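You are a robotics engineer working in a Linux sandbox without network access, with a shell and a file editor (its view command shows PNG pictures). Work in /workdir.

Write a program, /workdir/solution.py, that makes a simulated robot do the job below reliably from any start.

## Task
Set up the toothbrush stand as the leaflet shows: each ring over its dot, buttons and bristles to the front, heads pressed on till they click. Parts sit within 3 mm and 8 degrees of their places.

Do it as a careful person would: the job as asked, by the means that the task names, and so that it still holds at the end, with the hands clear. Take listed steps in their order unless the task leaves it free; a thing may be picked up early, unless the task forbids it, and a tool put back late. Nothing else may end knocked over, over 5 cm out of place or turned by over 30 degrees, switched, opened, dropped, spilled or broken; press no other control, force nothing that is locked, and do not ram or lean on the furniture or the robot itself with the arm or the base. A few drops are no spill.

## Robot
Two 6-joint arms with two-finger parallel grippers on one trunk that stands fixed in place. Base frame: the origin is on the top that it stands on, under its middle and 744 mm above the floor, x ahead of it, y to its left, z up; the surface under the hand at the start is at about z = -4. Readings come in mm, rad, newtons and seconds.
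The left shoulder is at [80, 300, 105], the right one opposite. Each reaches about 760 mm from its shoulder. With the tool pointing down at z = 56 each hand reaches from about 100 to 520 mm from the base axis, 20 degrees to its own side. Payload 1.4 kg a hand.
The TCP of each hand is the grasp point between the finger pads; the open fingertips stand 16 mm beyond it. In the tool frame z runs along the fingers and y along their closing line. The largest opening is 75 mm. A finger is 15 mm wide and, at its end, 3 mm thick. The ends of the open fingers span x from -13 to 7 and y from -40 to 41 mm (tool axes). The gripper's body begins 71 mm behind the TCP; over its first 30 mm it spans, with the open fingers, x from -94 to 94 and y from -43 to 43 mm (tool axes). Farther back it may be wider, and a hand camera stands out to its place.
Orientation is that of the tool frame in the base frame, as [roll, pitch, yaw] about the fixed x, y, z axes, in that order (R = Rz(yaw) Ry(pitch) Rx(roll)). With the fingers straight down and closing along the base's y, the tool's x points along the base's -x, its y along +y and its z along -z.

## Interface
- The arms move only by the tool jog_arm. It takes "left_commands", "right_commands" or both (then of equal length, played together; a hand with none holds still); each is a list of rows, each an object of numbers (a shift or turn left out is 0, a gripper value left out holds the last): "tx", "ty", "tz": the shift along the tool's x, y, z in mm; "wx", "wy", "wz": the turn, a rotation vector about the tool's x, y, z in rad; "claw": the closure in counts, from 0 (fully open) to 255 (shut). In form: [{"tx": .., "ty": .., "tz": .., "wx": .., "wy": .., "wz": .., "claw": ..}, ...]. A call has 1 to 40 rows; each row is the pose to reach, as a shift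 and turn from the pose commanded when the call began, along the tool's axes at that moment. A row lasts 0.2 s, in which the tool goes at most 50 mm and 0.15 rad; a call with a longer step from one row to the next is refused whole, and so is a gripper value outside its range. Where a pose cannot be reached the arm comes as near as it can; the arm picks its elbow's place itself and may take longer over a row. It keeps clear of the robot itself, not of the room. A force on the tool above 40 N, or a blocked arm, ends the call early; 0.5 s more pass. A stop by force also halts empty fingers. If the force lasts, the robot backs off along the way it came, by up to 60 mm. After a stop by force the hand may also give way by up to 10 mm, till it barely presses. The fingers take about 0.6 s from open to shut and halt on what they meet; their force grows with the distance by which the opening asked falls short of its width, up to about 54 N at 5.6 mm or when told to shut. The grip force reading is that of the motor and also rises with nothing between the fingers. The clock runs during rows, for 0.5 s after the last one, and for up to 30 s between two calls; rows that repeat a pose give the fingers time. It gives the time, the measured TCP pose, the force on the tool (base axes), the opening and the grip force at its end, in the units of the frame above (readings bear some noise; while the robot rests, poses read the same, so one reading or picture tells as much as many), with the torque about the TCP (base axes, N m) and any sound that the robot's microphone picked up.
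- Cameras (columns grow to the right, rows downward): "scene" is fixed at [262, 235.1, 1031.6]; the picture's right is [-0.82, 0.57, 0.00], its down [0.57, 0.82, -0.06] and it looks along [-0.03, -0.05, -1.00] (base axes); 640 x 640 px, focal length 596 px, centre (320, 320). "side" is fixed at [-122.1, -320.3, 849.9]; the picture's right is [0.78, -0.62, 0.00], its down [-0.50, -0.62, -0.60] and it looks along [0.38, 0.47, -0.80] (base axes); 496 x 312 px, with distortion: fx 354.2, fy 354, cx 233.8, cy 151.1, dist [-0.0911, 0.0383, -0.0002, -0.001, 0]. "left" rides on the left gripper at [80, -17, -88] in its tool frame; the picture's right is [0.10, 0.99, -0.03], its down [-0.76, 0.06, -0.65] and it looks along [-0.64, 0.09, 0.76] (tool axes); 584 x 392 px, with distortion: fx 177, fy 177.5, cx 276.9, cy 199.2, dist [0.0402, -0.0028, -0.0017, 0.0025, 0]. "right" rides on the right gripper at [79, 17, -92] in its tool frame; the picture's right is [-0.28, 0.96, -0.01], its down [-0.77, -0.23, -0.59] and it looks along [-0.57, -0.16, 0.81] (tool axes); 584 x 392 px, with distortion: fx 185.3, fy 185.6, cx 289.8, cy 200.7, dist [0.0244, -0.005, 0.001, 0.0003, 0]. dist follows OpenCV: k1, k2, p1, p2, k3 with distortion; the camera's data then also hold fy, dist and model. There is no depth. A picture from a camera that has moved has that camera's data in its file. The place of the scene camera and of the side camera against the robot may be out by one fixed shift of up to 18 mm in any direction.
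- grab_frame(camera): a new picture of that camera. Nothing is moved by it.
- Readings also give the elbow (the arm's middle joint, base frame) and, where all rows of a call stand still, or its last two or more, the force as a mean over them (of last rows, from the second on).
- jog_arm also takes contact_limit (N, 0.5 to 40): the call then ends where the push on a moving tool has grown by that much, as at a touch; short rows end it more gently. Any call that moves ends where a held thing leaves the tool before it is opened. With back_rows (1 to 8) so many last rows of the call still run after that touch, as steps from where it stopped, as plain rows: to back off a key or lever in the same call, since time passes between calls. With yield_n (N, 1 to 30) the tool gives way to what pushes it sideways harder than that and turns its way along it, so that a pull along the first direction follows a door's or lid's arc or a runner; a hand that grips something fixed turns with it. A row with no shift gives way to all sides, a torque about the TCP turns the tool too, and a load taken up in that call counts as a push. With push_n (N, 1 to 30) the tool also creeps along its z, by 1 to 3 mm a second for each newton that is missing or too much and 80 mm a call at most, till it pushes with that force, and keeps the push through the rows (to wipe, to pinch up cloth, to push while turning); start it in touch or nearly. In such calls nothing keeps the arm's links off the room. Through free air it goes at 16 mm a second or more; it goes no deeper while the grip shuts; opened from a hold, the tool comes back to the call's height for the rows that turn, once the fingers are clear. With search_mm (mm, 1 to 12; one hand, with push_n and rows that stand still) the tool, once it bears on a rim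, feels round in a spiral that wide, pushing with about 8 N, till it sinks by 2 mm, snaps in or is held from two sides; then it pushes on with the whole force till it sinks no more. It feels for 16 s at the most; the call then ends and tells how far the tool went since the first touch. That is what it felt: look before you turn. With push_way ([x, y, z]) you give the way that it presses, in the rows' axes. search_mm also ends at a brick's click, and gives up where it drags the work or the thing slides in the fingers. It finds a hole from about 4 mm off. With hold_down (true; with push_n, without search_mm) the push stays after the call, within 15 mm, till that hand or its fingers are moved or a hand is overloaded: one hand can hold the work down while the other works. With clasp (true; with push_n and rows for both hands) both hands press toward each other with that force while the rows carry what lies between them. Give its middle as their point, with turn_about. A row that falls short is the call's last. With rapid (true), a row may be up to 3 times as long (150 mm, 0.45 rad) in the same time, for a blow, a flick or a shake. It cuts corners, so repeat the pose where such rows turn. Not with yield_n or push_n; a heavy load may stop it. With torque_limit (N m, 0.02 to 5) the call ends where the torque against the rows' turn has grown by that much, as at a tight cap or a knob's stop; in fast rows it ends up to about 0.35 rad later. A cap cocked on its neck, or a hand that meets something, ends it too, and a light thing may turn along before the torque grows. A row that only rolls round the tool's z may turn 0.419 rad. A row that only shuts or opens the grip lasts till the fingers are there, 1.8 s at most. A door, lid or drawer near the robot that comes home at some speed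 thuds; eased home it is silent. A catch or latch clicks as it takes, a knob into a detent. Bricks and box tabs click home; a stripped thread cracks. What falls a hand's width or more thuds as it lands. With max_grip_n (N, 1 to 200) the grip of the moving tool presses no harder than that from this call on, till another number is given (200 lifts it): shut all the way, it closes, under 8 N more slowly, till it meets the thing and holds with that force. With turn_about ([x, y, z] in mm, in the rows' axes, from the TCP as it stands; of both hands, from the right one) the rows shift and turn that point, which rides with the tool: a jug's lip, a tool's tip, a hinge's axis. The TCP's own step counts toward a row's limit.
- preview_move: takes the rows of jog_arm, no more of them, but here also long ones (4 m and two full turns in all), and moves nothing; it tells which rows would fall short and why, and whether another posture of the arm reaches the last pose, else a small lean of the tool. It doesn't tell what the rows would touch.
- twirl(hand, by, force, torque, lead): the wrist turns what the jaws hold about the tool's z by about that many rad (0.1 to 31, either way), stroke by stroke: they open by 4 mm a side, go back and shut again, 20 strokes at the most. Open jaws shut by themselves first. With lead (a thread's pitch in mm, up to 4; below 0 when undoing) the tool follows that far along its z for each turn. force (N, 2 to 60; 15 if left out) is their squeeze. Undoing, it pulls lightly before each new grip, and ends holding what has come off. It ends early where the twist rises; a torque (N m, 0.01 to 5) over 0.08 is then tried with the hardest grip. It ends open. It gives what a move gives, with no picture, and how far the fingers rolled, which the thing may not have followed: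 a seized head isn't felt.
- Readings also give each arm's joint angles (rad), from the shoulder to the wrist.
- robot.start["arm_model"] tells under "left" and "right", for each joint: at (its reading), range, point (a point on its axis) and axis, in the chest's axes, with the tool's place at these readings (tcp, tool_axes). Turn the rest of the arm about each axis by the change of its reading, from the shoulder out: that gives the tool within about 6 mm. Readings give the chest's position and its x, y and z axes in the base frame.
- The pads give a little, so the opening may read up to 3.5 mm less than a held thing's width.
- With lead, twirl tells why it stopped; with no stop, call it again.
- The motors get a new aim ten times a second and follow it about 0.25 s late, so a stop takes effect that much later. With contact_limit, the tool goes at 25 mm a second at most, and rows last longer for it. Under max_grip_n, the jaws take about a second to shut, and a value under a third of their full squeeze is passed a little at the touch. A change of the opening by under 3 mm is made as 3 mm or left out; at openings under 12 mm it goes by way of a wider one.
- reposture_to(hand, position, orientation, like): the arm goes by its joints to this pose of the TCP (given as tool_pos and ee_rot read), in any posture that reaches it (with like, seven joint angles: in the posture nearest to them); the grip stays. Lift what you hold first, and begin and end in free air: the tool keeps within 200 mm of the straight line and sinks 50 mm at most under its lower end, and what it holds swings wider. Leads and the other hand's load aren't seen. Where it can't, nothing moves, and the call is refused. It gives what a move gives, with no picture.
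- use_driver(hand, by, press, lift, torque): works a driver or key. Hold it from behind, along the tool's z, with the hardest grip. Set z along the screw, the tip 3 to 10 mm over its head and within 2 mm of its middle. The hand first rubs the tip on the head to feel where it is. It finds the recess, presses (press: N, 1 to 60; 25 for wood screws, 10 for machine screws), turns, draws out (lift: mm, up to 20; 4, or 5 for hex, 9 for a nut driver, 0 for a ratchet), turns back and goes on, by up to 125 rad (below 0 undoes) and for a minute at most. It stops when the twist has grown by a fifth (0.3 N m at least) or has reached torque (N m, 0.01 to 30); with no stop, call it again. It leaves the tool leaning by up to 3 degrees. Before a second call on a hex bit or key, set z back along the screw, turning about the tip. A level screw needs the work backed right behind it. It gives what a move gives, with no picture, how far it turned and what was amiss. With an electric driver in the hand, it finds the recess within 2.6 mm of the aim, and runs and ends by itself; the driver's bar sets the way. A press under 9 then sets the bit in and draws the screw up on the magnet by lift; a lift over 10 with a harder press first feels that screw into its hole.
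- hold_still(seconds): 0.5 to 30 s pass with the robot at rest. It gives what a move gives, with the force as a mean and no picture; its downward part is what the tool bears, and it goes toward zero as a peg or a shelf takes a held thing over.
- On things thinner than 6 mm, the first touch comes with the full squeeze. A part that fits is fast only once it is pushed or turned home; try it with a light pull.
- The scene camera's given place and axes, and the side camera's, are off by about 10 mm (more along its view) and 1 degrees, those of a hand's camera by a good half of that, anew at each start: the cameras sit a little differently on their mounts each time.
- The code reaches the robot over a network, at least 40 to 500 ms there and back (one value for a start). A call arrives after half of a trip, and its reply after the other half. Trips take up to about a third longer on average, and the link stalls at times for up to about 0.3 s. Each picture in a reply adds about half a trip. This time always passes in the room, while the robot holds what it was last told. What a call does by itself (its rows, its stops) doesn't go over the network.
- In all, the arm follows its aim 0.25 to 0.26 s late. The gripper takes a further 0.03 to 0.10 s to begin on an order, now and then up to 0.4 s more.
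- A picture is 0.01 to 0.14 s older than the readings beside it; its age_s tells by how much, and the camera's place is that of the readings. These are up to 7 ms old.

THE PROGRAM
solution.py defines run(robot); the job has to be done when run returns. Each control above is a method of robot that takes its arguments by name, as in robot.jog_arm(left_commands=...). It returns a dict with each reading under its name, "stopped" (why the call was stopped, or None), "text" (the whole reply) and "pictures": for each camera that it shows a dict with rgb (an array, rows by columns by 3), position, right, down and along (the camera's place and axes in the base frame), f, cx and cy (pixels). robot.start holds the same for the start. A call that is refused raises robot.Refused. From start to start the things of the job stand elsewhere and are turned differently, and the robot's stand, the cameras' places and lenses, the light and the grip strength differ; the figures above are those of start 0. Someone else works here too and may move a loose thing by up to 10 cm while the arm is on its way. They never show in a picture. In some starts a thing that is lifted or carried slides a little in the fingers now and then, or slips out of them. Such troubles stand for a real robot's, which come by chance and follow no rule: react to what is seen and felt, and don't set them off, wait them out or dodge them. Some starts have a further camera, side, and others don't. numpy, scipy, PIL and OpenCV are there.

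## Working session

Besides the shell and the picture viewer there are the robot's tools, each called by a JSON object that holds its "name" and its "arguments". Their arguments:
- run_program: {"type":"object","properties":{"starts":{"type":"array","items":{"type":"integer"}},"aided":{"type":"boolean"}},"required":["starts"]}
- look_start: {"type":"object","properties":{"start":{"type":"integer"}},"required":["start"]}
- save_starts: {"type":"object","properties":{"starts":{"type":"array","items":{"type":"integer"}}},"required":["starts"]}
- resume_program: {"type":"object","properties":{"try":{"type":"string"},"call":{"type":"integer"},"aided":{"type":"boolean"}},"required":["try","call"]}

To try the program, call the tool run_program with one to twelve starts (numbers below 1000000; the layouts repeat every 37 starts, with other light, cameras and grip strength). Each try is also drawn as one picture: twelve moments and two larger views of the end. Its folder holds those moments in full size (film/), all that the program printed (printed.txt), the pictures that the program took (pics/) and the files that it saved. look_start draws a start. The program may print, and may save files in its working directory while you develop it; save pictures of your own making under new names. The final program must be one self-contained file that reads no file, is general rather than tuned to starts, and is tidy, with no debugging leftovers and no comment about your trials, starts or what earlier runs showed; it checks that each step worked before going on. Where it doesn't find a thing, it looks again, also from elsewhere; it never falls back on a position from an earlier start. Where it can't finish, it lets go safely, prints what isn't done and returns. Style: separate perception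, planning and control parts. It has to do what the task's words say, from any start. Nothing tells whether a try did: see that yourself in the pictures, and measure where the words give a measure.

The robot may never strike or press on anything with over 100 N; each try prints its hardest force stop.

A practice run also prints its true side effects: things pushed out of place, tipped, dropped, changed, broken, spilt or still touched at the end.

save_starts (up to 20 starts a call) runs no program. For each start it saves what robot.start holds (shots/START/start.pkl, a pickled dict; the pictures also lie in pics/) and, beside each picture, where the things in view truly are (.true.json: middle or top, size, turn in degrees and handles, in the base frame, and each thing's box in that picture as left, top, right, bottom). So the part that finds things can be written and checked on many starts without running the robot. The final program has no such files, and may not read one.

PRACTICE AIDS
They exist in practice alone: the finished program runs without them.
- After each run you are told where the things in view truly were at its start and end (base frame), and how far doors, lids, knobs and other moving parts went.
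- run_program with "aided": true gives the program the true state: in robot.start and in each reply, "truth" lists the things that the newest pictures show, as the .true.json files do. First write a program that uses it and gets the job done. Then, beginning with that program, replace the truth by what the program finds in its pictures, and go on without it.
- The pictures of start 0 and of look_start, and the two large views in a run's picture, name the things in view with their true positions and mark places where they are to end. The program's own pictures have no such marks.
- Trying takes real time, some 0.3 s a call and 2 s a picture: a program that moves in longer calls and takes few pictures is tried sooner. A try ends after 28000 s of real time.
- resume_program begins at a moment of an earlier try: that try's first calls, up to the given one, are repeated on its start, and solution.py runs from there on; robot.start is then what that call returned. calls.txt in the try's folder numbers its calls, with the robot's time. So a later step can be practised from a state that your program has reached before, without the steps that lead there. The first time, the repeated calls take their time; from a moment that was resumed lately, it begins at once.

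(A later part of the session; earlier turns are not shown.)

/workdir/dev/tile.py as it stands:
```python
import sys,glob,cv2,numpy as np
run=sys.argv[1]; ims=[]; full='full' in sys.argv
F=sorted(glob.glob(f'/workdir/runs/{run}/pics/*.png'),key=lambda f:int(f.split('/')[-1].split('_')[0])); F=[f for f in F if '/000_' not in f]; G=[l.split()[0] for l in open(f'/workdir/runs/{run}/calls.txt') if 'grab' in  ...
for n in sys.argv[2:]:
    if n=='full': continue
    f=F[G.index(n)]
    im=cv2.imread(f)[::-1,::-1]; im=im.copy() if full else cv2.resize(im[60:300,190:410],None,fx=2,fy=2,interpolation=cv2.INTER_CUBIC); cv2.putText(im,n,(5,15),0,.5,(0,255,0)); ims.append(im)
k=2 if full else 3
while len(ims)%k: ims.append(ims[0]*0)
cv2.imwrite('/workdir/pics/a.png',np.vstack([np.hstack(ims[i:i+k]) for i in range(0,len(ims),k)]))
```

```bash
cd /workdir && cat src/05_things.py src/32_grips.py
```

```text
# ======================================================================================
# The things of the job, at their nominal size
# ======================================================================================

class Shape:
    """A rigid thing, as creases that can show as edges and as a stack of thin discs.

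    A crease is a point, a tangent and the normals of the two faces that meet there.
    A disc is a centre, an axis, a radius, the slope of its rim and half its thickness.
    """

    def __init__(self, scale):
        self.scale = scale
        self.creases = np.zeros((0, 4, 3))
        self.marks = np.zeros((0, 4, 3))
        self.discs = np.zeros((0, 9))

    def middle(self):
        return UP * self.creases[:, 0, 2].max() / 2

    def bulk(self):
        """The point of the axis around which most of the thing lies."""
        return UP * np.average(self.discs[:, 2], weights=self.discs[:, 6] ** 2 * self.discs[:, 8])

    def add_wall(self, profile, centres, angles, pose=np.eye(4)):
        """Adds the creases of a profile of (radius, height) that is swept around some centres."""
        profile = self.scale * np.array(profile, float)
        steps = np.diff(np.vstack([profile[0] * [0, 1], profile, profile[-1] * [0, 1]]), axis=0)
        normals = unit(steps[:, ::-1] * [1, -1])
        for corner, below, above in zip(profile, normals, normals[1:]):
            rows = np.stack([self.scale * centres + circle(*corner, angles), circle(1, 0, angles + np.pi / 2),
                             circle(*below, angles), circle(*above, angles)], 1) @ pose[:3, :3].T
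            rows[:, 0] += pose[:3, 3]
            self.creases = np.vstack([self.creases, rows])

    def add_round(self, profile, rotation=np.eye(3), position=(0, 0, 0)):
        pose = make_pose(rotation, self.scale * np.array(position))
        self.add_wall(profile, 0, around(int(10 + 2 * max(radius for radius, _ in profile))), pose)
        for low, high in itertools.pairwise(self.scale * np.array(profile, float)):
            count = int(np.ceil((high[1] - low[1]) / 2.5))
            for share in (np.arange(count) + 0.5) / max(count, 1):
                radius, height = low + share * (high - low)
                disc = np.r_[apply(pose, height * UP), pose[:3, 2], radius, np.divide(*(high - low)),
                             (high[1] - low[1]) / count / 2]
                self.discs = np.vstack([self.discs, disc])

    def add_mark(self, points, tangents, normals):
        """Adds the border of a painted patch."""
        rows = np.stack(np.broadcast_arrays(self.scale * points, tangents, 0 * points, normals), 1)
        self.marks = np.vstack([self.marks, rows])

    def outline(self, eye, marks=True):
        """Points of the edges that an eye can see, each with the direction out of the thing."""
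        creases = np.vstack([self.creases, self.marks]) if marks else self.creases
        sight = eye - creases[:, 0]
        first, second = ((creases[:, 2:] * sight[:, None]).sum(2) > 0.02 * norm(sight)[:, None]).T
        outward = unit(np.cross(creases[:, 1], sight)) * np.where(second, 1, -1)[:, None]
        points, directions = [creases[first != second, 0]], [outward[first != second]]
        centres, axes, radii, slopes, _ = np.hsplit(self.discs, [3, 6, 7, 8])
        rise = ((eye - centres) * axes).sum(1, keepdims=True)
        level = eye - centres - rise * axes
        cosine = (radii + slopes * rise) / np.maximum(norm(level), 1e-6)[:, None]
        grazed = abs(cosine[:, 0]) < 1
        for side in (-1, 1):
            radial = cosine * unit(level) + side * np.sqrt(abs(1 - cosine ** 2)) * np.cross(axes, unit(level))
            points.append((centres + radii * radial)[grazed])
            directions.append(unit(radial - slopes * axes)[grazed])
        points, directions = np.vstack(points), np.vstack(directions)
        seen = ~self.hides(eye, points + 0.6 * directions, 0.0, behind=not marks)
        return points[seen], directions[seen]

    def hides(self, eye, points, margin, behind=False):
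        """Which lines of sight pass through the thing, before their points or also behind them."""
        centres, axes, (radii, slopes, halves) = self.discs[:, :3] - eye, self.discs[:, 3:6], self.discs[:, 6:].T
        rays = unit(points - eye)
        climb, height, ahead = rays @ axes.T + 1e-9, (centres * axes).sum(1), rays @ centres.T
        nearest = (ahead - climb * height) / np.maximum(1 - climb ** 2, 1e-9)
        nearest = np.clip(nearest, height / climb - halves / abs(climb), height / climb + halves / abs(climb))
        radial = nearest ** 2 - 2 * nearest * ahead + (centres ** 2).sum(1) - (nearest * climb - height) ** 2
        inside = radial < (radii + slopes * (nearest * climb - height) + margin) ** 2
        return (inside & (nearest > 0) & (behind | (nearest < norm(points - eye)[:, None]))).any(1)

    def rims(self, count=12):
        """Points around each disc."""
        centres, axes, radii = self.discs[:, None, :3], self.discs[:, None, 3:6], self.discs[:, None, 6:7]
        sideways, angles = np.array([0.0, 1.0, 0.0]), around(count)[:, None]
        return centres + radii * (np.cos(angles) * sideways + np.sin(angles) * np.cross(axes, sideways))


@dataclass(frozen=True)
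class Kind:
    """A sort of part. Its frame has its origin under its foot, z up and x to its front."""
    name: str
    profile: tuple
    plainest: float
    keyed: bool = False
    taper: float = 0.0

    @property
    def radius(self):
        return max(radius for radius, _ in self.profile)


HANDLE = Kind("handle", ((12.0, 0), (13.6, 2), (13.6, 98), (11.0, 125), (4.3, 125), (4.3, 142), (1.3, 147),
                         (1.3, 153.5)), 110, keyed=True)
RING = Kind("ring", ((9.3, 0), (10.4, 1.2), (10.4, 7.8), (9.3, 9)), 8)
HEAD = Kind("head", ((7.7, 0), (7.4, 22), (3.5, 47), (3.3, 62)), 66, keyed=True)
COVER = Kind("cover", ((11.6, 0), (11.6, 26.8), (11.0, 27.8)), 26)
CUP = Kind("cup", ((21.6, 0), (27.1, 77.5)), 60, taper=0.071)
BRUSH, BRUSH_HEIGHT = ((5.0, -4), (6.3, -3), (6.3, 2.1), (5.6, 2.1), (5.6, 8.8)), 67.5
CIRCLE_MARKS = {RING: ((5.1, 9, 1), (5.1, 0, -1)), COVER: ((11.5, 27.3, 1), (11.5, 27.3, -1)), CUP: ((24.9, 77.5, 1),)}
PANEL_HEIGHTS, PANEL_ANGLE = (36, 103), 0.645

PLATE, PLATE_CORNER, PLATE_TOP = ((28, 0), (28, 15), (26, 18)), (22, 134), 18
DOTS, DOT_RADIUS = np.array([(30, 56 * k, PLATE_TOP) for k in (-1, 0, 1)]), 10.3
SOCKETS, SOCKET_SIZE = np.array([(-11.4, 56 * k, PLATE_TOP) for k in (-1, 0, 1)]), (18.5, 22)
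CUP_SEATS, CUP_SEAT_SIZE = np.array([(0, 126 * k, PLATE_TOP) for k in (-1, 1)]), (27.5, 8)
PEGS_FROM_BOARD_CORNER, PEG_SIZE = np.array([(-57 - 75 * k, -45, 0) for k in range(3)]), (4.5, 10)


@functools.cache
def part_shape(kind, scale):
    shape = Shape(scale)
    shape.add_round(kind.profile)
    if kind is HEAD:
        shape.add_round(BRUSH, rot_y(np.pi / 2), BRUSH_HEIGHT * UP)
    for radius, height, facing in CIRCLE_MARKS.get(kind, ()):
        angles = around(int(10 + 2 * radius))
        shape.add_mark(circle(radius, height, angles), circle(facing, 0, angles + np.pi / 2), facing * UP)
    if kind is HANDLE:
        arc = np.linspace(-0.8, 0.8, 7) * PANEL_ANGLE
        for side, height in zip((-1, 1), PANEL_HEIGHTS):
            shape.add_mark(circle(kind.radius, np.linspace(*PANEL_HEIGHTS, 24)[1:-1], side * PANEL_ANGLE),
                           side * UP, circle(1, 0, side * PANEL_ANGLE))
            shape.add_mark(circle(kind.radius, height, arc), circle(-side, 0, arc + np.pi / 2), circle(1, 0, arc))
    return shape


@functools.cache
def stand_shape(scale):
    shape = Shape(scale)
    angles = around(32)
    signs = np.sign(circle(1, 0, angles))
    along = np.linspace(-0.97, 0.97, 40)
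    centres = np.vstack([signs] + [np.c_[0 * along + side, along, 0 * along] for side in (1, -1)]
                        + [np.c_[along, 0 * along + side, 0 * along][::3] for side in (1, -1)])
    turns = np.r_[angles, np.repeat([0, np.pi], 40), np.repeat([np.pi / 2, -np.pi / 2], 14)]
    shape.add_wall(PLATE, centres * np.r_[PLATE_CORNER, 0], turns)
    for dot in DOTS:
        shape.add_mark(dot + circle(DOT_RADIUS, 0, angles), circle(1, 0, angles + np.pi / 2), UP)
    return shape


# ======================================================================================
# Planning: grips, and the places of the parts
# ======================================================================================

@dataclass(frozen=True)
class Handling:
    """How a kind of part is handled.

    Each hold is a height on the part's axis, and how far beyond the TCP that point lies. The part is lifted
    straight off the floor, and sinks by the plunge into its seat, which it enters a little toward the front.
    Once it is lower than the catch, it may be let go.
    """
    holds: tuple
    squeeze: float
    lean: float
    lift: float
    plunge: float
    catch: float
    entry: float = 0.0
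    lying_holds: tuple = ()


HANDLINGS = {HANDLE: Handling(((76, 6), (55, 8)), squeeze=35, lean=0.4, lift=30, plunge=22, catch=15,
                              lying_holds=((65, 14), (32, 13), (90, 13))),
             RING: Handling(((4.5, 13.5),), squeeze=22, lean=0.3, lift=15, plunge=29, catch=7),
             HEAD: Handling(((11, 10.5), (20, 10.5), (14, 14)), squeeze=200, lean=0.3, lift=25, plunge=20, catch=6,
                            lying_holds=((36, 13), (50, 13))),
             COVER: Handling(((19, 9), (14, 12), (15, 14.5)), squeeze=10, lean=0.4, lift=15, plunge=25, catch=12,
                             entry=1.4),
             CUP: Handling(((64, 0), (42, 8), (20, 10)), squeeze=15, lean=0.3, lift=15, plunge=8, catch=2)}
PLAYS = (14, 8)
LEANS, BEARINGS = np.radians(np.arange(-180, 180, 6)), np.radians(np.arange(0, 360, 7.5))
SPUN = np.add.outer(*[np.arange(len(BEARINGS))] * 2) % len(BEARINGS)
HOVER, SLIDE, SNAP_TRAVEL, HARDEST_PUSH = 15.0, 30.0, 9.0, 39.0


class Hold:
    """One way to hold a part: its width there, the opening to approach it with, and all grips.

    The grips are tool poses in the part's frame, by lean and bearing; the fingers close across its axis.
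    """

    def __init__(self, part, height, depth, play):
        scale, (radii, heights) = part.shape.scale, np.transpose(part.kind.profile)
        self.widths_above = 2 * scale * np.interp(height + np.arange(70) / scale, heights, radii)
        self.point, self.width = height * scale * UP, self.widths_above[0]
        passage = self.width + 2 if part.kind is HEAD and part.lying else 2 * max(part.kind.radius * scale, 9.5)
        self.opening = passage + play
        rotations = rot_z(BEARINGS) @ rot_y(np.pi - LEANS)[:, None]
        self.grips = make_pose(rotations, self.point - depth * rotations[..., 2])
        x, _, z = np.moveaxis(apply_all(invert(self.grips[:, 0]), part.shape.rims().reshape(-1, 3)), 2, 0)
        self.fits_hand = ~((z < -60) & ((x < 12) | (x > 55))).any(1, keepdims=True)

    def slides(self, shrinkage):
        """The ways by which the part may have slid down between the pads, if their gap has shrunk by so much."""
        return np.argmax(self.width - self.widths_above >= shrinkage - 0.3) + np.arange(-8, 17, 4)

    def squared(self, grip):
        """What a grip becomes as the pads close and centre the part between them."""
        grip = turned_about(self.point, swing(grip[:3, 1], grip[:3, 1] * [1, 1, 0])) @ grip
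        return shifted(grip, unapply(grip, self.point)[1] * grip[:3, 1])


@dataclass
class Transfer:
    """A plan to move a part: the hand, the tool's pose in the part's frame, and the pose that the part is left in."""
    cost: float
    hand: str
    hold: Hold
    grip: np.ndarray
    goal: np.ndarray
    to_seat: bool


class GripPlanner:
    """Plans how a part, held in one way, gets to its seat: at once, or by way of a rest on the floor.

    The shunned tool poses are those in which something went wrong before.
    """

    def __init__(self, part, seat, hold, reaches, shunned):
        self.part, self.seat, self.hold, self.reaches, self.shunned = part, seat, hold, reaches, shunned

    def grip_costs(self, hand, pose, rise, accepts=None):
        """How awkward each grip is with the part in a pose, and lifted from there; infinite where it cannot be done.

        Where there are few others, grips close to the robot's body count too, if the robot accepts them.
        """
        reach, tools = self.reaches[hand], pose @ self.hold.grips
        joints, lifted = (reach.calibration.joints_for(shifted(tools, height * UP)) for height in (0, rise))
        slack, slant = reach.calibration.slack(np.array([joints, lifted])).min(0), abs(tools[..., 2, 1])
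        able = (slack > 0.05) & (tools[..., 2, 2] < 0.3) & (slant < 0.45) & self.hold.fits_hand
        able &= reach.travel(joints, lifted) < 40 + 4 * rise
        joints, lifted = joints[able], lifted[able]
        margins, heights, gaps = reach.room(joints)
        if pose is self.part.pose and not reach.terrain.scene.site.under_stand(pose[:3, 3]):
            margins = np.minimum(margins, 2 * replace(reach, opening=self.hold.width).room(joints)[0])
        costs = (np.where((margins > 0) & (heights > -0.8) & (gaps > -28), 12 / np.maximum(margins, 1) ** 1.5, np.inf)
                 + 0.4 * np.maximum(1.5 - heights, 0) + 0.07 * np.maximum(12 - gaps, 0) + 0.04 / slack[able]
                 + 3 * slant[able] + 0.4 * joints[:, 4] ** 4)
        if self.part.kind is HEAD and pose is self.seat:
            costs += reach.strain(joints, HARDEST_PUSH - 6)
        tight = np.flatnonzero(np.isfinite(costs) & (gaps < 3))
        asked = 60 if accepts and np.isfinite(costs).sum() - len(tight) < 40 else 0
        for rank, k in enumerate(tight[np.argsort(costs[tight])]):
            if rank >= asked or not accepts(hand, [lifted[k], joints[k]]):
                costs[k] = np.inf
        out = np.full(able.shape, np.inf)
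        out[able] = costs + (norm(pose[:2, 3] - reach.kinematics.base[:2]) / 530) ** 6
        for tool in self.shunned:
            out += 2.5 * np.exp(-(((tools - tool)[..., :3, :] / [0.6, 0.6, 0.6, 60]) ** 2).sum((-1, -2)))
        return out

    def station(self, pose, rise, accepts=None):
        """Grip costs by hand, lean and bearing."""
        return np.array([self.grip_costs(hand, pose, rise, accepts) for hand in HANDS])

    @staticmethod
    def link(first, second):
        """The costs of going between two stations, by hand, lean, bearing and spin about the part's axis."""
        return first[..., None] + second[..., SPUN]

    def best(self, costs, pose, to_seat):
        hand, lean, bearing, spin = np.unravel_index(costs.argmin(), costs.shape)
        return Transfer(costs.min(), HANDS[hand], self.hold, self.hold.grips[lean, bearing],
                        pose @ make_pose(rot_z(BEARINGS[spin])), to_seat)

    def plans(self, rises, accepts, hindered):
        """Plans with ever more rests on the way. Of each, only the first transfer is given.

        A part that hinders another is only moved to a rest, well away from that.
        """
        part, spins = self.part, abs(wrap(BEARINGS))
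        facing = {HANDLE: 1.8 + 0.8 * spins, HEAD: np.inf}.get(part.kind, 0.0)
        facing = np.where(spins > 0.01, facing, 0)
        start = self.station(part.pose, rises[0], accepts)
        if not np.isfinite(start).any():
            return
        end = self.station(self.seat, rises[1]) + 0.8 * abs(LEANS - HANDLINGS[part.kind].lean)[:, None]
        if not (hindered or part.kind is HEAD and part.lying):
            yield self.best(self.link(start, end) + facing, self.seat, True)
        spots, uprights = free_spots(part, list(self.reaches.values()), hindered), []
        for turns in ([np.eye(3)], [lying_turn(part.kind, direction) for direction in around(6)]):
            plans = []
            for turn, spot in itertools.product(turns, spots):
                pose = resting_pose(part, turn, spot)
                if not self.reaches["left"].terrain.bears(replace(part, pose=pose)):
                    continue
                rest = self.station(pose, HOVER)
                onward = 3 + self.link(end, rest).min((0, 1, 2))
                onward = (onward[SPUN] + facing).min(1) + (np.inf if part.kind is HEAD and len(turns) > 1 else 0)
                for other, cost in uprights:
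                    onward = np.minimum(onward, 3 + self.link(rest, other).min() + cost)
                if len(turns) == 1:
                    uprights.append((rest, onward.min()))
                plans.append(self.best(self.link(start, rest) + onward, pose, False))
            yield from sorted(plans, key=lambda plan: plan.cost)[:1]


def free_spots(part, reaches, hindered=None):
    """A few spots of open floor for a part, which lie well for some arms, and away from a part that it hinders."""
    terrain = reaches[0].terrain
    site, size, half_length = terrain.scene.site, part.kind.radius + 8, part.shape.middle[2]
    spots = level_grid((140, -620), (470, 620), 15, 0).reshape(-1, 3)
    spots[:, 2], inside = site.floor(spots), site.inside_board(spots)
    spots = spots[(abs(inside) > size) & (inside > -130)]
    if hindered:
        spots = spots[norm(spots - hindered.middle) > 150]
    rings = [terrain.room(spots[:, None] + circle(radius, 3, around(24)))[0] >= 16
             for radius in np.r_[0, size / 2, np.arange(size, half_length + 90, 15)]]
    openness = np.logical_and.accumulate(rings).sum(0) - 2 * (abs(site.inside_board(spots)) < half_length + 5)
    ways = np.array([norm((spots - reach.kinematics.base)[:, :2]) for reach in reaches])
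    costs = np.where(openness >= 3, abs(ways - 310).min(0) / 30 + ways.max(0) / 150 - openness, np.inf)
    chosen = []
    while len(chosen) < 5 and np.isfinite(costs).any():
        chosen.append(spots[costs.argmin()])
        costs[norm(spots - chosen[-1]) < 90] = np.inf
    return chosen


def free_stance(part, grip, reach):
    """A pose in which a held part can be stood on open floor, if there is one."""
    poses = np.array([make_pose(rot_z(BEARINGS), spot) for spot in free_spots(part, [reach])]).reshape(-1, 4, 4)
    if not len(poses):
        return None
    low, high = (reach.calibration.joints_for(shifted(poses @ grip, height * UP)) for height in (0, HOVER + SLIDE))
    ease = np.where(reach.clearance(low) > 2, reach.calibration.slack(np.array([low, high])).min(0), -1)
    return poses[np.minimum(ease, 0.4).argmax()] if ease.max() > 0.05 else None


def lift_for(part, site):
    handling = HANDLINGS[part.kind]
    return handling.plunge + HOVER if site.under_stand(part.middle) else handling.lift


def plan_transfer(part, seat, reaches, accepts, shunned, hindered=None):
    """The best next move of a part toward its seat, if any. Other holds and less play are tried only at need."""
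    handling, best = HANDLINGS[part.kind], None
    rises = lift_for(part, reaches["left"].terrain.scene.site), handling.plunge + HOVER
    holds = handling.holds + handling.lying_holds * int(part.lying)
    for rank, (play, (height, depth)) in enumerate(itertools.product(PLAYS, holds)):
        hold = Hold(part, height, depth, play)
        opened = {hand: replace(reach, opening=hold.opening) for hand, reach in reaches.items()}
        for plan in GripPlanner(part, seat, hold, opened, shunned).plans(rises, accepts, hindered):
            plan.cost += rank
            best = plan if plan.cost < (best.cost if best else np.inf) else best
            if plan.cost < 7:
                break
        if best and best.cost < 12:
            break
    return best


def standoff(reach, tool):
    """A posture from which the open hand can slide to a tool pose along a straight line."""
    back = unit(tool[:3, 2] * [-1, -1, 0] + 0.01 * tool[:3, 0])
    outward = unit((tool[:3, 3] - reach.kinematics.base) * [1, 1, 0])
    best_cost, best = np.inf, None
    for direction in (-tool[:3, 2], UP, back + UP, back, UP + 0.5 * outward, UP + [0.6, 0, 0], 0.3 * UP + back,
                      UP - back, 0.3 * UP - back):
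        distances = np.arange(0, 121, 6.0)
        joints = reach.calibration.joints_for(shifted(tool, distances[:, None] * unit(direction)))
        joints = joints[np.logical_and.accumulate(reach.calibration.slack(joints) > 0.005)]
        margins, heights, gaps = reach.room(joints)
        for k in range(4, len(joints)):
            cost = (distances[k] / 60 + 16 / max(min(margins[k], heights[k], 16), 0.1) + 0.1 * max(-gaps[k], 0)
                    + 20 * (margins[:k] < min(margins[0], 4)).any() + max(min(gaps[0], 0) - gaps[:k + 1].min(), 0))
            if cost < best_cost - 0.1:
                best_cost, best = cost, joints[k]
    if best is None:
        raise Trouble("there is no room to draw the hand back")
    return best


@dataclass(eq=False)
class Place:
    """Where a part belongs on the stand, and the places below it that must be filled first."""
    kind: Kind
    colour: str
    side: str
    spot: np.ndarray
    below: tuple = ()
    done: bool = False
    tries: int = 0

    def __str__(self):
        return f"{self.colour} {self.kind.name} ({self.side})"

    def takes(self, part):
        return (part.kind, part.colour) == (self.kind, self.colour)

    def occupant(self, scene):
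        """The part that was last known to be in this place or right over it."""
        seat = scene.site.spot(self.spot)
        return next((part for part in scene.parts if self.takes(part) and not part.lying
                     and norm(unapply(seat, part.pose[:3, 3]) / [12, 12, 50]) < 1), None)


STEPS = (HANDLE, RING, HEAD, COVER, CUP)


def leaflet_places(site, parts):
    """All places in the leaflet's order. Within a step, the one farthest from the loose parts comes first."""
    places = [Place(CUP, "mint", side, spot) for side, spot in zip(HANDS, CUP_SEATS)]
    for side, socket, dot in zip(("left", "middle", "right"), SOCKETS, site.dot_colours):
        column = ()
        for kind, colour, spot in ((HANDLE, "white", (0, 0, 0)), (RING, dot, (0, 0, 125)), (HEAD, "white", (0, 0, 134)),
                                   (COVER, "blue", (0.8, 0, 182))):
            column += (Place(kind, colour, side, socket + spot, column),)
        places += column

    def rank(place):
        way = sum(norm(part.middle - site.spot(place.spot)[:3, 3]) for part in parts if part.kind is place.kind)
        return STEPS.index(place.kind), -way

    return sorted(places, key=rank)
```

```bash
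cd /workdir && sed -n 316,336p runs/033_start66/calls.txt | tr '\n' ';'; python dev/tile.py 033_start66 249 284 318 322 334 336 full
```

```text
316 840.8 s jog_arm;317 842.6 s jog_arm;318 843.1 s grab_frame;319 845.8 s jog_arm;320 848.2 s jog_arm;321 854.5 s jog_arm;322 855.0 s grab_frame;323 858.3 s jog_arm;324 860.3 s jog_arm;325 862.0 s jog_arm;326 864.2 s jog_arm;327 866.1 s jog_arm;328 868.0 s jog_arm;329 870.0 s jog_arm;330 871.9 s jog_arm;331 873.6 s jog_arm;332 876.9 s jog_arm;333 881.1 s jog_arm;334 881.5 s grab_frame;335 885.7 s jog_arm;336 886.2 s grab_frame;141 141
```

View /workdir/pics/a.png

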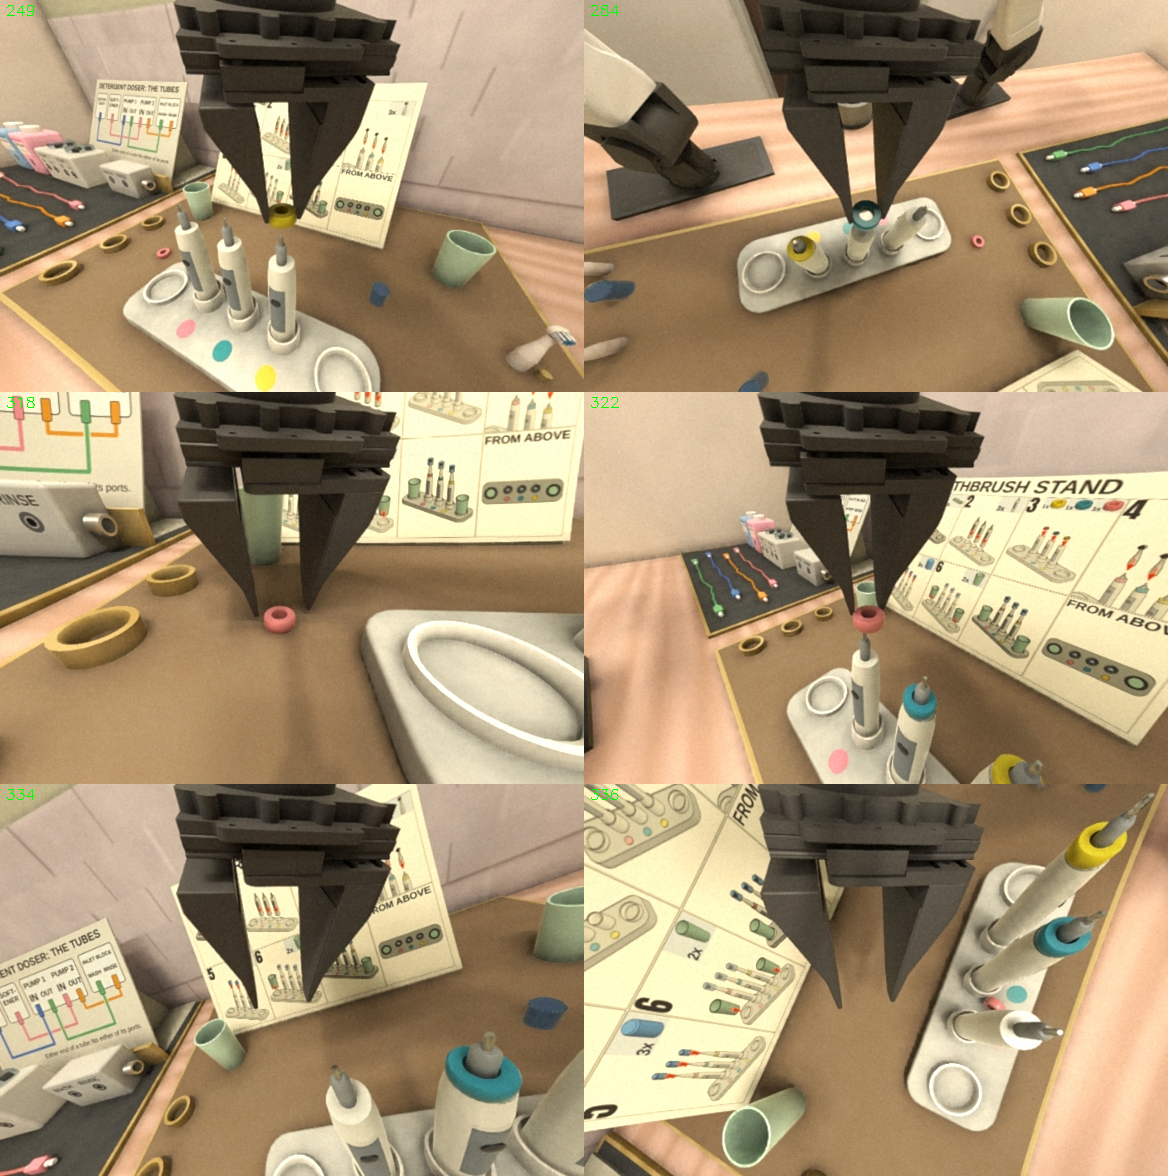

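```bash
cd /workdir && cat > solution.py <<'EOF'
def run(robot):
    for k,v in robot.start.items():
        if k not in('pictures','text','truth','arm_model'): print(k,v)
    for cam in ("right","left"):
        r=robot.grab_frame(camera=cam)
        for t in r.get('truth',[]):
            if 'pink ring' in str(t) or 'handle' in str(t.get('name')): print(cam,t)
EOF
cat src/26_scene.py
```

```text
# ======================================================================================
# Perception: what is known of the work place
# ======================================================================================

class Scene:
    """The site, the parts found so far, and whatever else stands around."""

    SURE, LIKELY, FAINT = 0.5, 0.3, 0.2

    def __init__(self, site, palette):
        self.site, self.palette = site, palette
        self.kit = ([(CUP, "mint")] * 2 + [(HANDLE, "white")] * 3 + [(HEAD, "white")] * 3 + [(COVER, "blue")] * 3
                    + [(RING, colour) for colour in site.dot_colours])
        self.parts, self.refuted, self.clutter = [], [], []

    def others(self, part):
        return [other for other in self.parts if other is not part]

    def missing(self):
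        wanted = list(self.kit)
        for part in self.parts:
            wanted.remove((part.kind, part.colour))
        return wanted

    def on_stand(self, without=None):
        return [part for part in self.others(without) if self.site.under_stand(part.middle)]

    def forget(self, part):
        if part in self.parts:
            self.parts.remove(part)
            self.refuted.append(part)

    def is_new(self, guess):
        """Whether a guess is of a missing sort, leaves room for the known parts, and has not twice proved wrong."""
        errors = sum(old.kind is guess.kind and norm(old.middle - guess.middle) < 10 for old in self.refuted)
        return ((guess.kind, guess.colour) in self.missing() and errors < 2
                and not self.site.looks_like(guess.colour, guess.middle)
                and not any(guess.overlaps(part) for part in self.parts))

    def guesses(self, views, ground, earlier=()):
        """Where, over a grid of the floor, some pictures might show missing parts; the likeliest come first."""
        found = find_parts(self.missing(), views, self.palette, self.site, self.parts, ground, earlier)
        for guess in filter(self.is_new, found):
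            yield self.settle_on_floor(guess, best_views(views, guess.middle, 8), self.parts)

    def discover(self, views):
        """Adds the missing parts that the pictures show for sure, and returns the doubtful guesses."""
        doubtful, count = [], len(self.parts)
        middle = self.site.pose[1, 3]
        for guess in self.guesses(views, level_grid((-110, middle - 600), (640, middle + 600), 3, 0)):
            if guess.score > self.LIKELY:
                (self.parts if guess.score > self.SURE else doubtful).append(guess)
        return self.discover(views) if self.missing() and len(self.parts) > count else doubtful

    def settle_on_floor(self, part, views, others):
        """The best of the ways in which a part can rest where it was seen: either end up, or lying either way."""
        others = [other for other in others if not other.overlaps(part)]
        choices = []
        for way in ways_round(part):
            axis = way.pose[:3, 2]
            turn = lying_turn(way.kind, heading(axis)) if way.lying else rot_x(np.pi * (axis[2] < 0))
            way = replace(way, pose=resting_pose(way, turn, np.r_[way.middle[:2], self.site.floor(way.middle)]))
            choices.append(fit_part(way, views, self.palette, others, resting_freedom(way)))
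        return max(choices, key=lambda choice: choice.score - 0.1 * (choice.pose[2, 2] < -0.7))

    def reconsider(self, fit, views, others):
        """A doubtful fit, or a clearly better one that lies a little aside or leans on something."""
        if fit.score > self.SURE + 0.1:
            return fit
        size = np.sqrt(fit.kind.radius * max(fit.shape.middle[2], fit.kind.radius))
        aside = align_freely(fit, views, self.palette, others, (6, 6, 0), 0)
        fits = [(0, fit), (0.03, fit_part(aside, views, self.palette, others, resting_freedom(aside)))]
        for start in ways_round(fit)[:1 + fit.lying]:
            leaning = align_freely(start, views, self.palette, others, 0.7 * size, 0.2)
            leaning = fit_part(leaning, views, self.palette, others, np.diag([2, 2, 2, 0.05, 0.05, 0.05]))
            fits.append((0.03, self.settle_on_floor(leaning, views, others)))
            if abs(leaning.pose[2, 2]) < np.cos(0.12) and self.site.height_of(leaning) > -4:
                fits.append((0.15, leaning))
        return max(fits, key=lambda row: row[1].score - row[0])[1]

    def refine(self, fit, views, others):
        """A fit to close-ups, thought over, and turned as a panel, a cover's mouth or an upright head's bristles show."""
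        fit = self.reconsider(fit, views, others)
        if fit.kind is HANDLE:
            return replace(fit, pose=blend(fit.pose, find_panel(fit, views, others).pose, [0.5])[0])
        if fit.kind is COVER and fit.lying:
            return find_mouth(fit, views)
        if fit.kind is not HEAD or fit.lying:
            return fit
        fit = sharpen(find_bristles(fit, views), views, self.palette, others, np.diag([1, 1, 0.5, 0, 0, 0.03]))
        return follow_bristles(fit, views)

    def levelling(self, views):
        """The small turn of all that was seen which makes the floor level and the handles plumb."""
        centre = self.site.pose[:3, 3]
        rows = [[0, 1 / 0.005, 0, 0], [0, 0, 1 / 0.003, 0]]
        for part in self.parts:
            sway = 0.03 * (part.kind is HANDLE and not part.lying)
            pose = fit_outline(part.shape, part.pose, best_views(views, part.middle, 12),
                               np.diag([3, 3, 3, sway, sway, 0.1]), self.others(part), 2.5).pose
            rise = self.site.height_of(replace(part, pose=pose))
            rows.append(np.r_[1, (part.middle - centre)[:2], rise] / 0.7)
            if sway:
                rows += list(np.c_[np.eye(3)[1:], -pose[:2, 2]] / 0.004)
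        rows, weights = np.array(rows), np.ones((len(rows), 1))
        for _ in range(5):
            plane = np.linalg.lstsq(weights * rows[:, :3], weights * rows[:, 3:])[0]
            weights = (1 + (rows[:, :3] @ plane - rows[:, 3:]) ** 2 / 4) ** -0.5
        return turned_about(centre, [-plane[2, 0], plane[1, 0], 0])

    def refit(self, views):
        site = self.site
        site.pose = site.board_pose = fit_outline(site.shape, site.pose, best_views(views, site.pose[:3, 3], 14),
                                                  np.diag([2, 2, 2, 0, 0, 0.02]), reach=2).pose
        self.parts = [self.settle_on_floor(part, best_views(views, part.middle, 8), self.parts) for part in self.parts]

    def out_of_place(self, view):
        """The parts that a picture should show plainly, but does not."""
        gone = []
        for part in self.parts:
            points = apply(part.pose, part.shape.outline(unapply(part.pose, view.eye), marks=False)[0])
            if (view.pixel_size(part.middle) < 1.8 and len(points) > 5
                    and open_to_view(view, points, self.others(part)).mean() > 0.6
                    and sharpen(part, [view], self.palette, self.others(part), 2 * np.eye(6, 3)).score < self.FAINT):
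                gone.append(part)
        return gone

    def fit_at_seat(self, part, seat, views):
        """The best fit of a part that is in its seat, or stuck at some height over it, where it may lean."""
        def fit_from(rise, tilt):
            sway = 0.005 + 0.5 * norm(tilt)
            return sharpen(replace(home, pose=home.pose @ make_pose(rot_exp(tilt), rise * UP)), views, self.palette,
                           self.others(part), np.diag([1, 1, 1.5, sway, sway, 0.2 * part.kind.keyed]))

        home = replace(part, pose=make_pose(rot_z(heading(part.pose[:3, 0])), seat[:3, 3]))
        if part.kind is HANDLE:
            home = find_panel(home, views, self.others(part))
        fits = [fit_from(rise, np.zeros(3)) for rise in (0, 9, 18)]
        if fits[0].score < self.SURE + 0.1:
            fits += [fit_from(9, tilt) for tilt in circle(0.05, 0, around(6))]
        return max(fits, key=lambda fit: fit.score + 0.07 * (fit is fits[0]))

    def fit_at_grip(self, part, view):
        """The pose in which a part shows between the open fingers, and the pose that it is likely to have."""
        view.doubt = 0.05
        fit = fit_outline(part.shape, part.pose, [view], 3 * np.eye(6, 3), self.others(part), 5)
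        shift, large = (fit.pose - part.pose)[:3, 3] * (min(fit.support, fit.seen) > 0.55), part.shape.middle[2] > 25
        return shifted(part.pose, shift), shifted(part.pose, credible(shift, unit(part.middle - view.eye), 0.35 * large))

    def fit_in_hand(self, held, grip, view, point, slides=(0,), swings=(0,)):
        """The best fit of a held part that, from some grip, has slid down by one of some ways and swung about a point."""
        part, others = replace(held, pose=view.tool @ invert(grip)), self.others(held)
        hinge, pivot, view.doubt = view.tool[:3, 1], apply(part.pose, point), 0.5
        turns = (0.03 * hinge, 0.015 * np.cross(hinge, UP), 0.1 * (part.kind is HANDLE) * part.pose[:3, 2])
        freedom = np.column_stack([np.eye(6, 3) * [1, 1, 2]]
                                  + [np.r_[np.cross(turn, part.middle - pivot), turn] for turn in turns])
        fits = [(sharpen(replace(part, pose=turned_about(pivot, swing * hinge) @ shifted(part.pose, -slide * UP)),
                         [view], self.palette, others, freedom), swing) for slide in slides for swing in swings]
        return max(fits, key=lambda row: row[0].proof + 0.4 * row[0].contrast - 0.2 * abs(row[1]))[0]

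    def fit_stand(self, views, pivot, held=None, doubt=1.3):
        """Fits the stand with all that is on it; the pose of the fit is its motion."""
        return fit_outline(Group(self.site, self.on_stand(held)), np.eye(4), views,
                           np.diag([doubt, doubt, 1.3, 0.003, 0.003, doubt / 400]), [held] * bool(held), 2 + doubt, pivot)

    def move_stand(self, pose):
        """Takes the stand, with all that is on it, to a new place on the board."""
        level = make_pose(rot_z(heading(pose[:3, 0])), np.r_[pose[:2, 3], self.site.pose[2, 3]])
        motion = level @ invert(self.site.pose)
        for thing in self.on_stand() + [self.site]:
            thing.pose = motion @ thing.pose

    def map_clutter(self, views, landmarks):
        """Notes, as outlines with heights, the leaflet, the board's holders and pegs, and other things nearby."""
        site, level = self.site, self.site.pose[2, 3]
        local = unapply(site.pose, landmarks)
        loose = np.array([norm(landmarks[:, :2] - part.middle[:2]) < 45 for part in self.parts]).any(0)
        raised = (local[:, 2] > 15) & ~loose
        behind = raised & (site.inside_board(landmarks) > 0) & (local[:, 0] < -190)
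        self.clutter = [(point + circle(35, 0, around(8)), point[2] + 15)
                        for point in landmarks[raised & ~site.in_work_area(landmarks) & ~behind]]
        self.clutter += [(part.middle + circle(20, 0, around(12)), level + 13) for part in self.parts
                         if part.kind is HANDLE and not part.lying]
        corner = np.array([site.board_edges[0], site.board_edges[2], 0])
        pegs = corner + site.scale * (PEGS_FROM_BOARD_CORNER[:, None] + circle(*PEG_SIZE, around(8)))
        self.clutter += [(peg, peg[0, 2]) for peg in apply(site.board_pose, pegs)]
        slope, foot = stats.siegelslopes(local[behind, 0], local[behind, 2])
        sheet = local[behind & (abs(local[:, 0] - foot - slope * local[:, 2]) < 5)]
        left, right = sheet[:, 1].min() - 35, sheet[:, 1].max() + 35
        for height in np.arange(0, sheet[:, 2].max() + 30, 6):
            strip = itertools.product((foot + slope * height, foot + slope * height - 150), (left, right), (0,))
            self.clutter.append((apply(site.pose, list(strip)), level + height + 6))
        ground = level_grid((-110, site.pose[1, 3] - 660), (640, site.pose[1, 3] + 660), 6, level + 15)
        tints, counts = common_tints(views, ground)
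        cloth = ndimage.binary_opening((self.palette.likeness("blue", tints) > 0.5) & (counts > 0), iterations=4)
        depths = 6 * ndimage.distance_transform_edt(cloth)
        self.clutter += [(point + circle(5, 0, around(4)), level + min(15 + depth, 60))
                         for point, depth in zip(ground[cloth], depths[cloth])]
```

{"name": "resume_program", "arguments": {"try": "033_start66", "call": 331, "aided": true}}

```text
start 66: the program ran to its end; ended at 875 s after 2 calls; force stops 0; side effects: none; picture: runs/034_start66/film.png
truly, at the start (base frame, mm): toothbrush handle middle [283.0, 199.0, 78.0], turned -53.0 degrees; pink ring middle [364.0, 83.0, 6.0], turned -5.0 degrees; brush cover middle [248.0, -522.0, 7.0], turned 141.0 degrees; toothbrush handle middle [357.0, 188.0, 78.0], turned 119.0 degrees; teal ring middle [437.0, 85.0, 6.0], turned -151.0 degrees; brush cover middle [208.0, -401.0, 16.0], turned 114.0 degrees; toothbrush handle middle [431.0, 178.0, 78.0], turned 55.0 degrees; yellow ring middle [257.0, 133.0, 6.0], turned 0.0 degrees; brush cover middle [383.0, -286.0, 16.0], turned -109.0 degrees; mint rinsing cup middle [495.0, 97.0, 41.0], turned 18.0 degrees; mint rinsing cup middle [460.0, -399.0, 41.0], turned 79.0 degrees; brush head middle [172.0, -415.0, 39.0], turned -78.0 degrees; brush head middle [269.0, -408.0, 39.0], turned -50.0 degrees; brush head middle [347.0, -426.0, 39.0], turned -87.0 degrees; orange coupling middle [378.0, 352.0, 10.0], turned -108.0 degrees; pink coupling middle [434.0, 405.0, 10.0], turned -108.0 degrees
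truly, at the end (base frame, mm): toothbrush handle middle [287.0, -172.0, 96.0], turned -98.0 degrees; pink ring middle [278.0, -92.0, 30.0], turned -36.0 degrees; brush cover middle [248.0, -522.0, 7.0], turned 141.0 degrees; toothbrush handle middle [294.0, -118.0, 96.0], turned -96.0 degrees; teal ring middle [294.0, -117.0, 148.0], turned -153.0 degrees; brush cover middle [208.0, -401.0, 16.0], turned 114.0 degrees; toothbrush handle middle [303.0, -62.0, 96.0], turned -97.0 degrees; yellow ring middle [287.0, -172.0, 148.0], turned -43.0 degrees; brush cover middle [383.0, -286.0, 16.0], turned -109.0 degrees; mint rinsing cup middle [495.0, 97.0, 41.0], turned 18.0 degrees; mint rinsing cup middle [460.0, -399.0, 41.0], turned 79.0 degrees; brush head middle [172.0, -415.0, 39.0], turned -79.0 degrees; brush head middle [269.0, -408.0, 39.0], turned -50.0 degrees; brush head middle [347.0, -426.0, 39.0], turned -87.0 degrees; toothbrush stand middle [283.0, -116.0, 22.0], turned -98.0 degrees; toothbrush work board middle [449.0, -140.0, 4.0], turned -98.0 degrees
stopped None
t 873.6
left_tool_pos [111.4, 482.8, 277.9]
left_ee_rot [3.142, 0.716, -1.807]
left_wrist_force [0.9, 0.3, -1.5]
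left_mean force [0.34, -0.41, -1.34]
left_ft_torque [-0.01, -0.01, 0.02]
left_gripper_width 40.9
left_gripper_force 0.0
left_joint angles [-1.272, -0.588, 0.0, 1.695, 1.321, 1.611, 0.047]
left_elbow [23.0, 179.0, 325.1]
right_tool_pos [296.5, -55.3, 174.2]
right_ee_rot [-3.141, 0.408, -2.257]
right_wrist_force [-0.7, 1.3, 0.1]
right_mean force [0.79, 0.78, 1.19]
right_ft_torque [-0.01, 0.01, -0.01]
right_gripper_width 34.5
right_gripper_force 0.0
right_joint angles [0.796, 0.065, 0.0, 1.573, 1.096, 1.536, -0.08]
right_elbow [86.0, -274.1, 368.0]
right joints allow a turn about the tool's z of [2.269, -2.094]
chest position [0.0, 0.0, 105.0]
chest axes [[1.0, 0.0, 0.0], [0.0, 1.0, 0.0], [0.0, 0.0, 1.0]]
heard thud
right {'name': 'toothbrush handle', 'centre': [287.0, -172.0, 96.0], 'size': [27.0, 27.0, 153.0], 'yaw': -98.0, 'tilt': 0, 'foot_top_z': [20.0, 172.0]}
right {'name': 'pink ring', 'centre': [278.0, -92.0, 30.0], 'size': [21.0, 20.0, 9.0], 'yaw': -36.0, 'tilt': 90, 'foot_top_z': [17.0, 43.0]}
right {'name': 'toothbrush handle', 'centre': [294.0, -118.0, 96.0], 'size': [27.0, 27.0, 153.0], 'yaw': -96.0, 'tilt': 0, 'foot_top_z': [20.0, 172.0]}
right {'name': 'toothbrush handle', 'centre': [303.0, -62.0, 96.0], 'size': [27.0, 27.0, 153.0], 'yaw': -97.0, 'tilt': 0, 'foot_top_z': [20.0, 172.0]}
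left {'name': 'toothbrush handle', 'centre': [287.0, -172.0, 96.0], 'size': [27.0, 27.0, 153.0], 'yaw': -98.0, 'tilt': 0, 'foot_top_z': [20.0, 172.0]}
left {'name': 'pink ring', 'centre': [278.0, -92.0, 30.0], 'size': [21.0, 20.0, 9.0], 'yaw': -36.0, 'tilt': 90, 'foot_top_z': [17.0, 43.0]}
left {'name': 'toothbrush handle', 'centre': [294.0, -118.0, 96.0], 'size': [27.0, 27.0, 153.0], 'yaw': -96.0, 'tilt': 0, 'foot_top_z': [20.0, 172.0]}
left {'name': 'toothbrush handle', 'centre': [303.0, -62.0, 96.0], 'size': [27.0, 27.0, 153.0], 'yaw': -97.0, 'tilt': 0, 'foot_top_z': [20.0, 172.0]}
```

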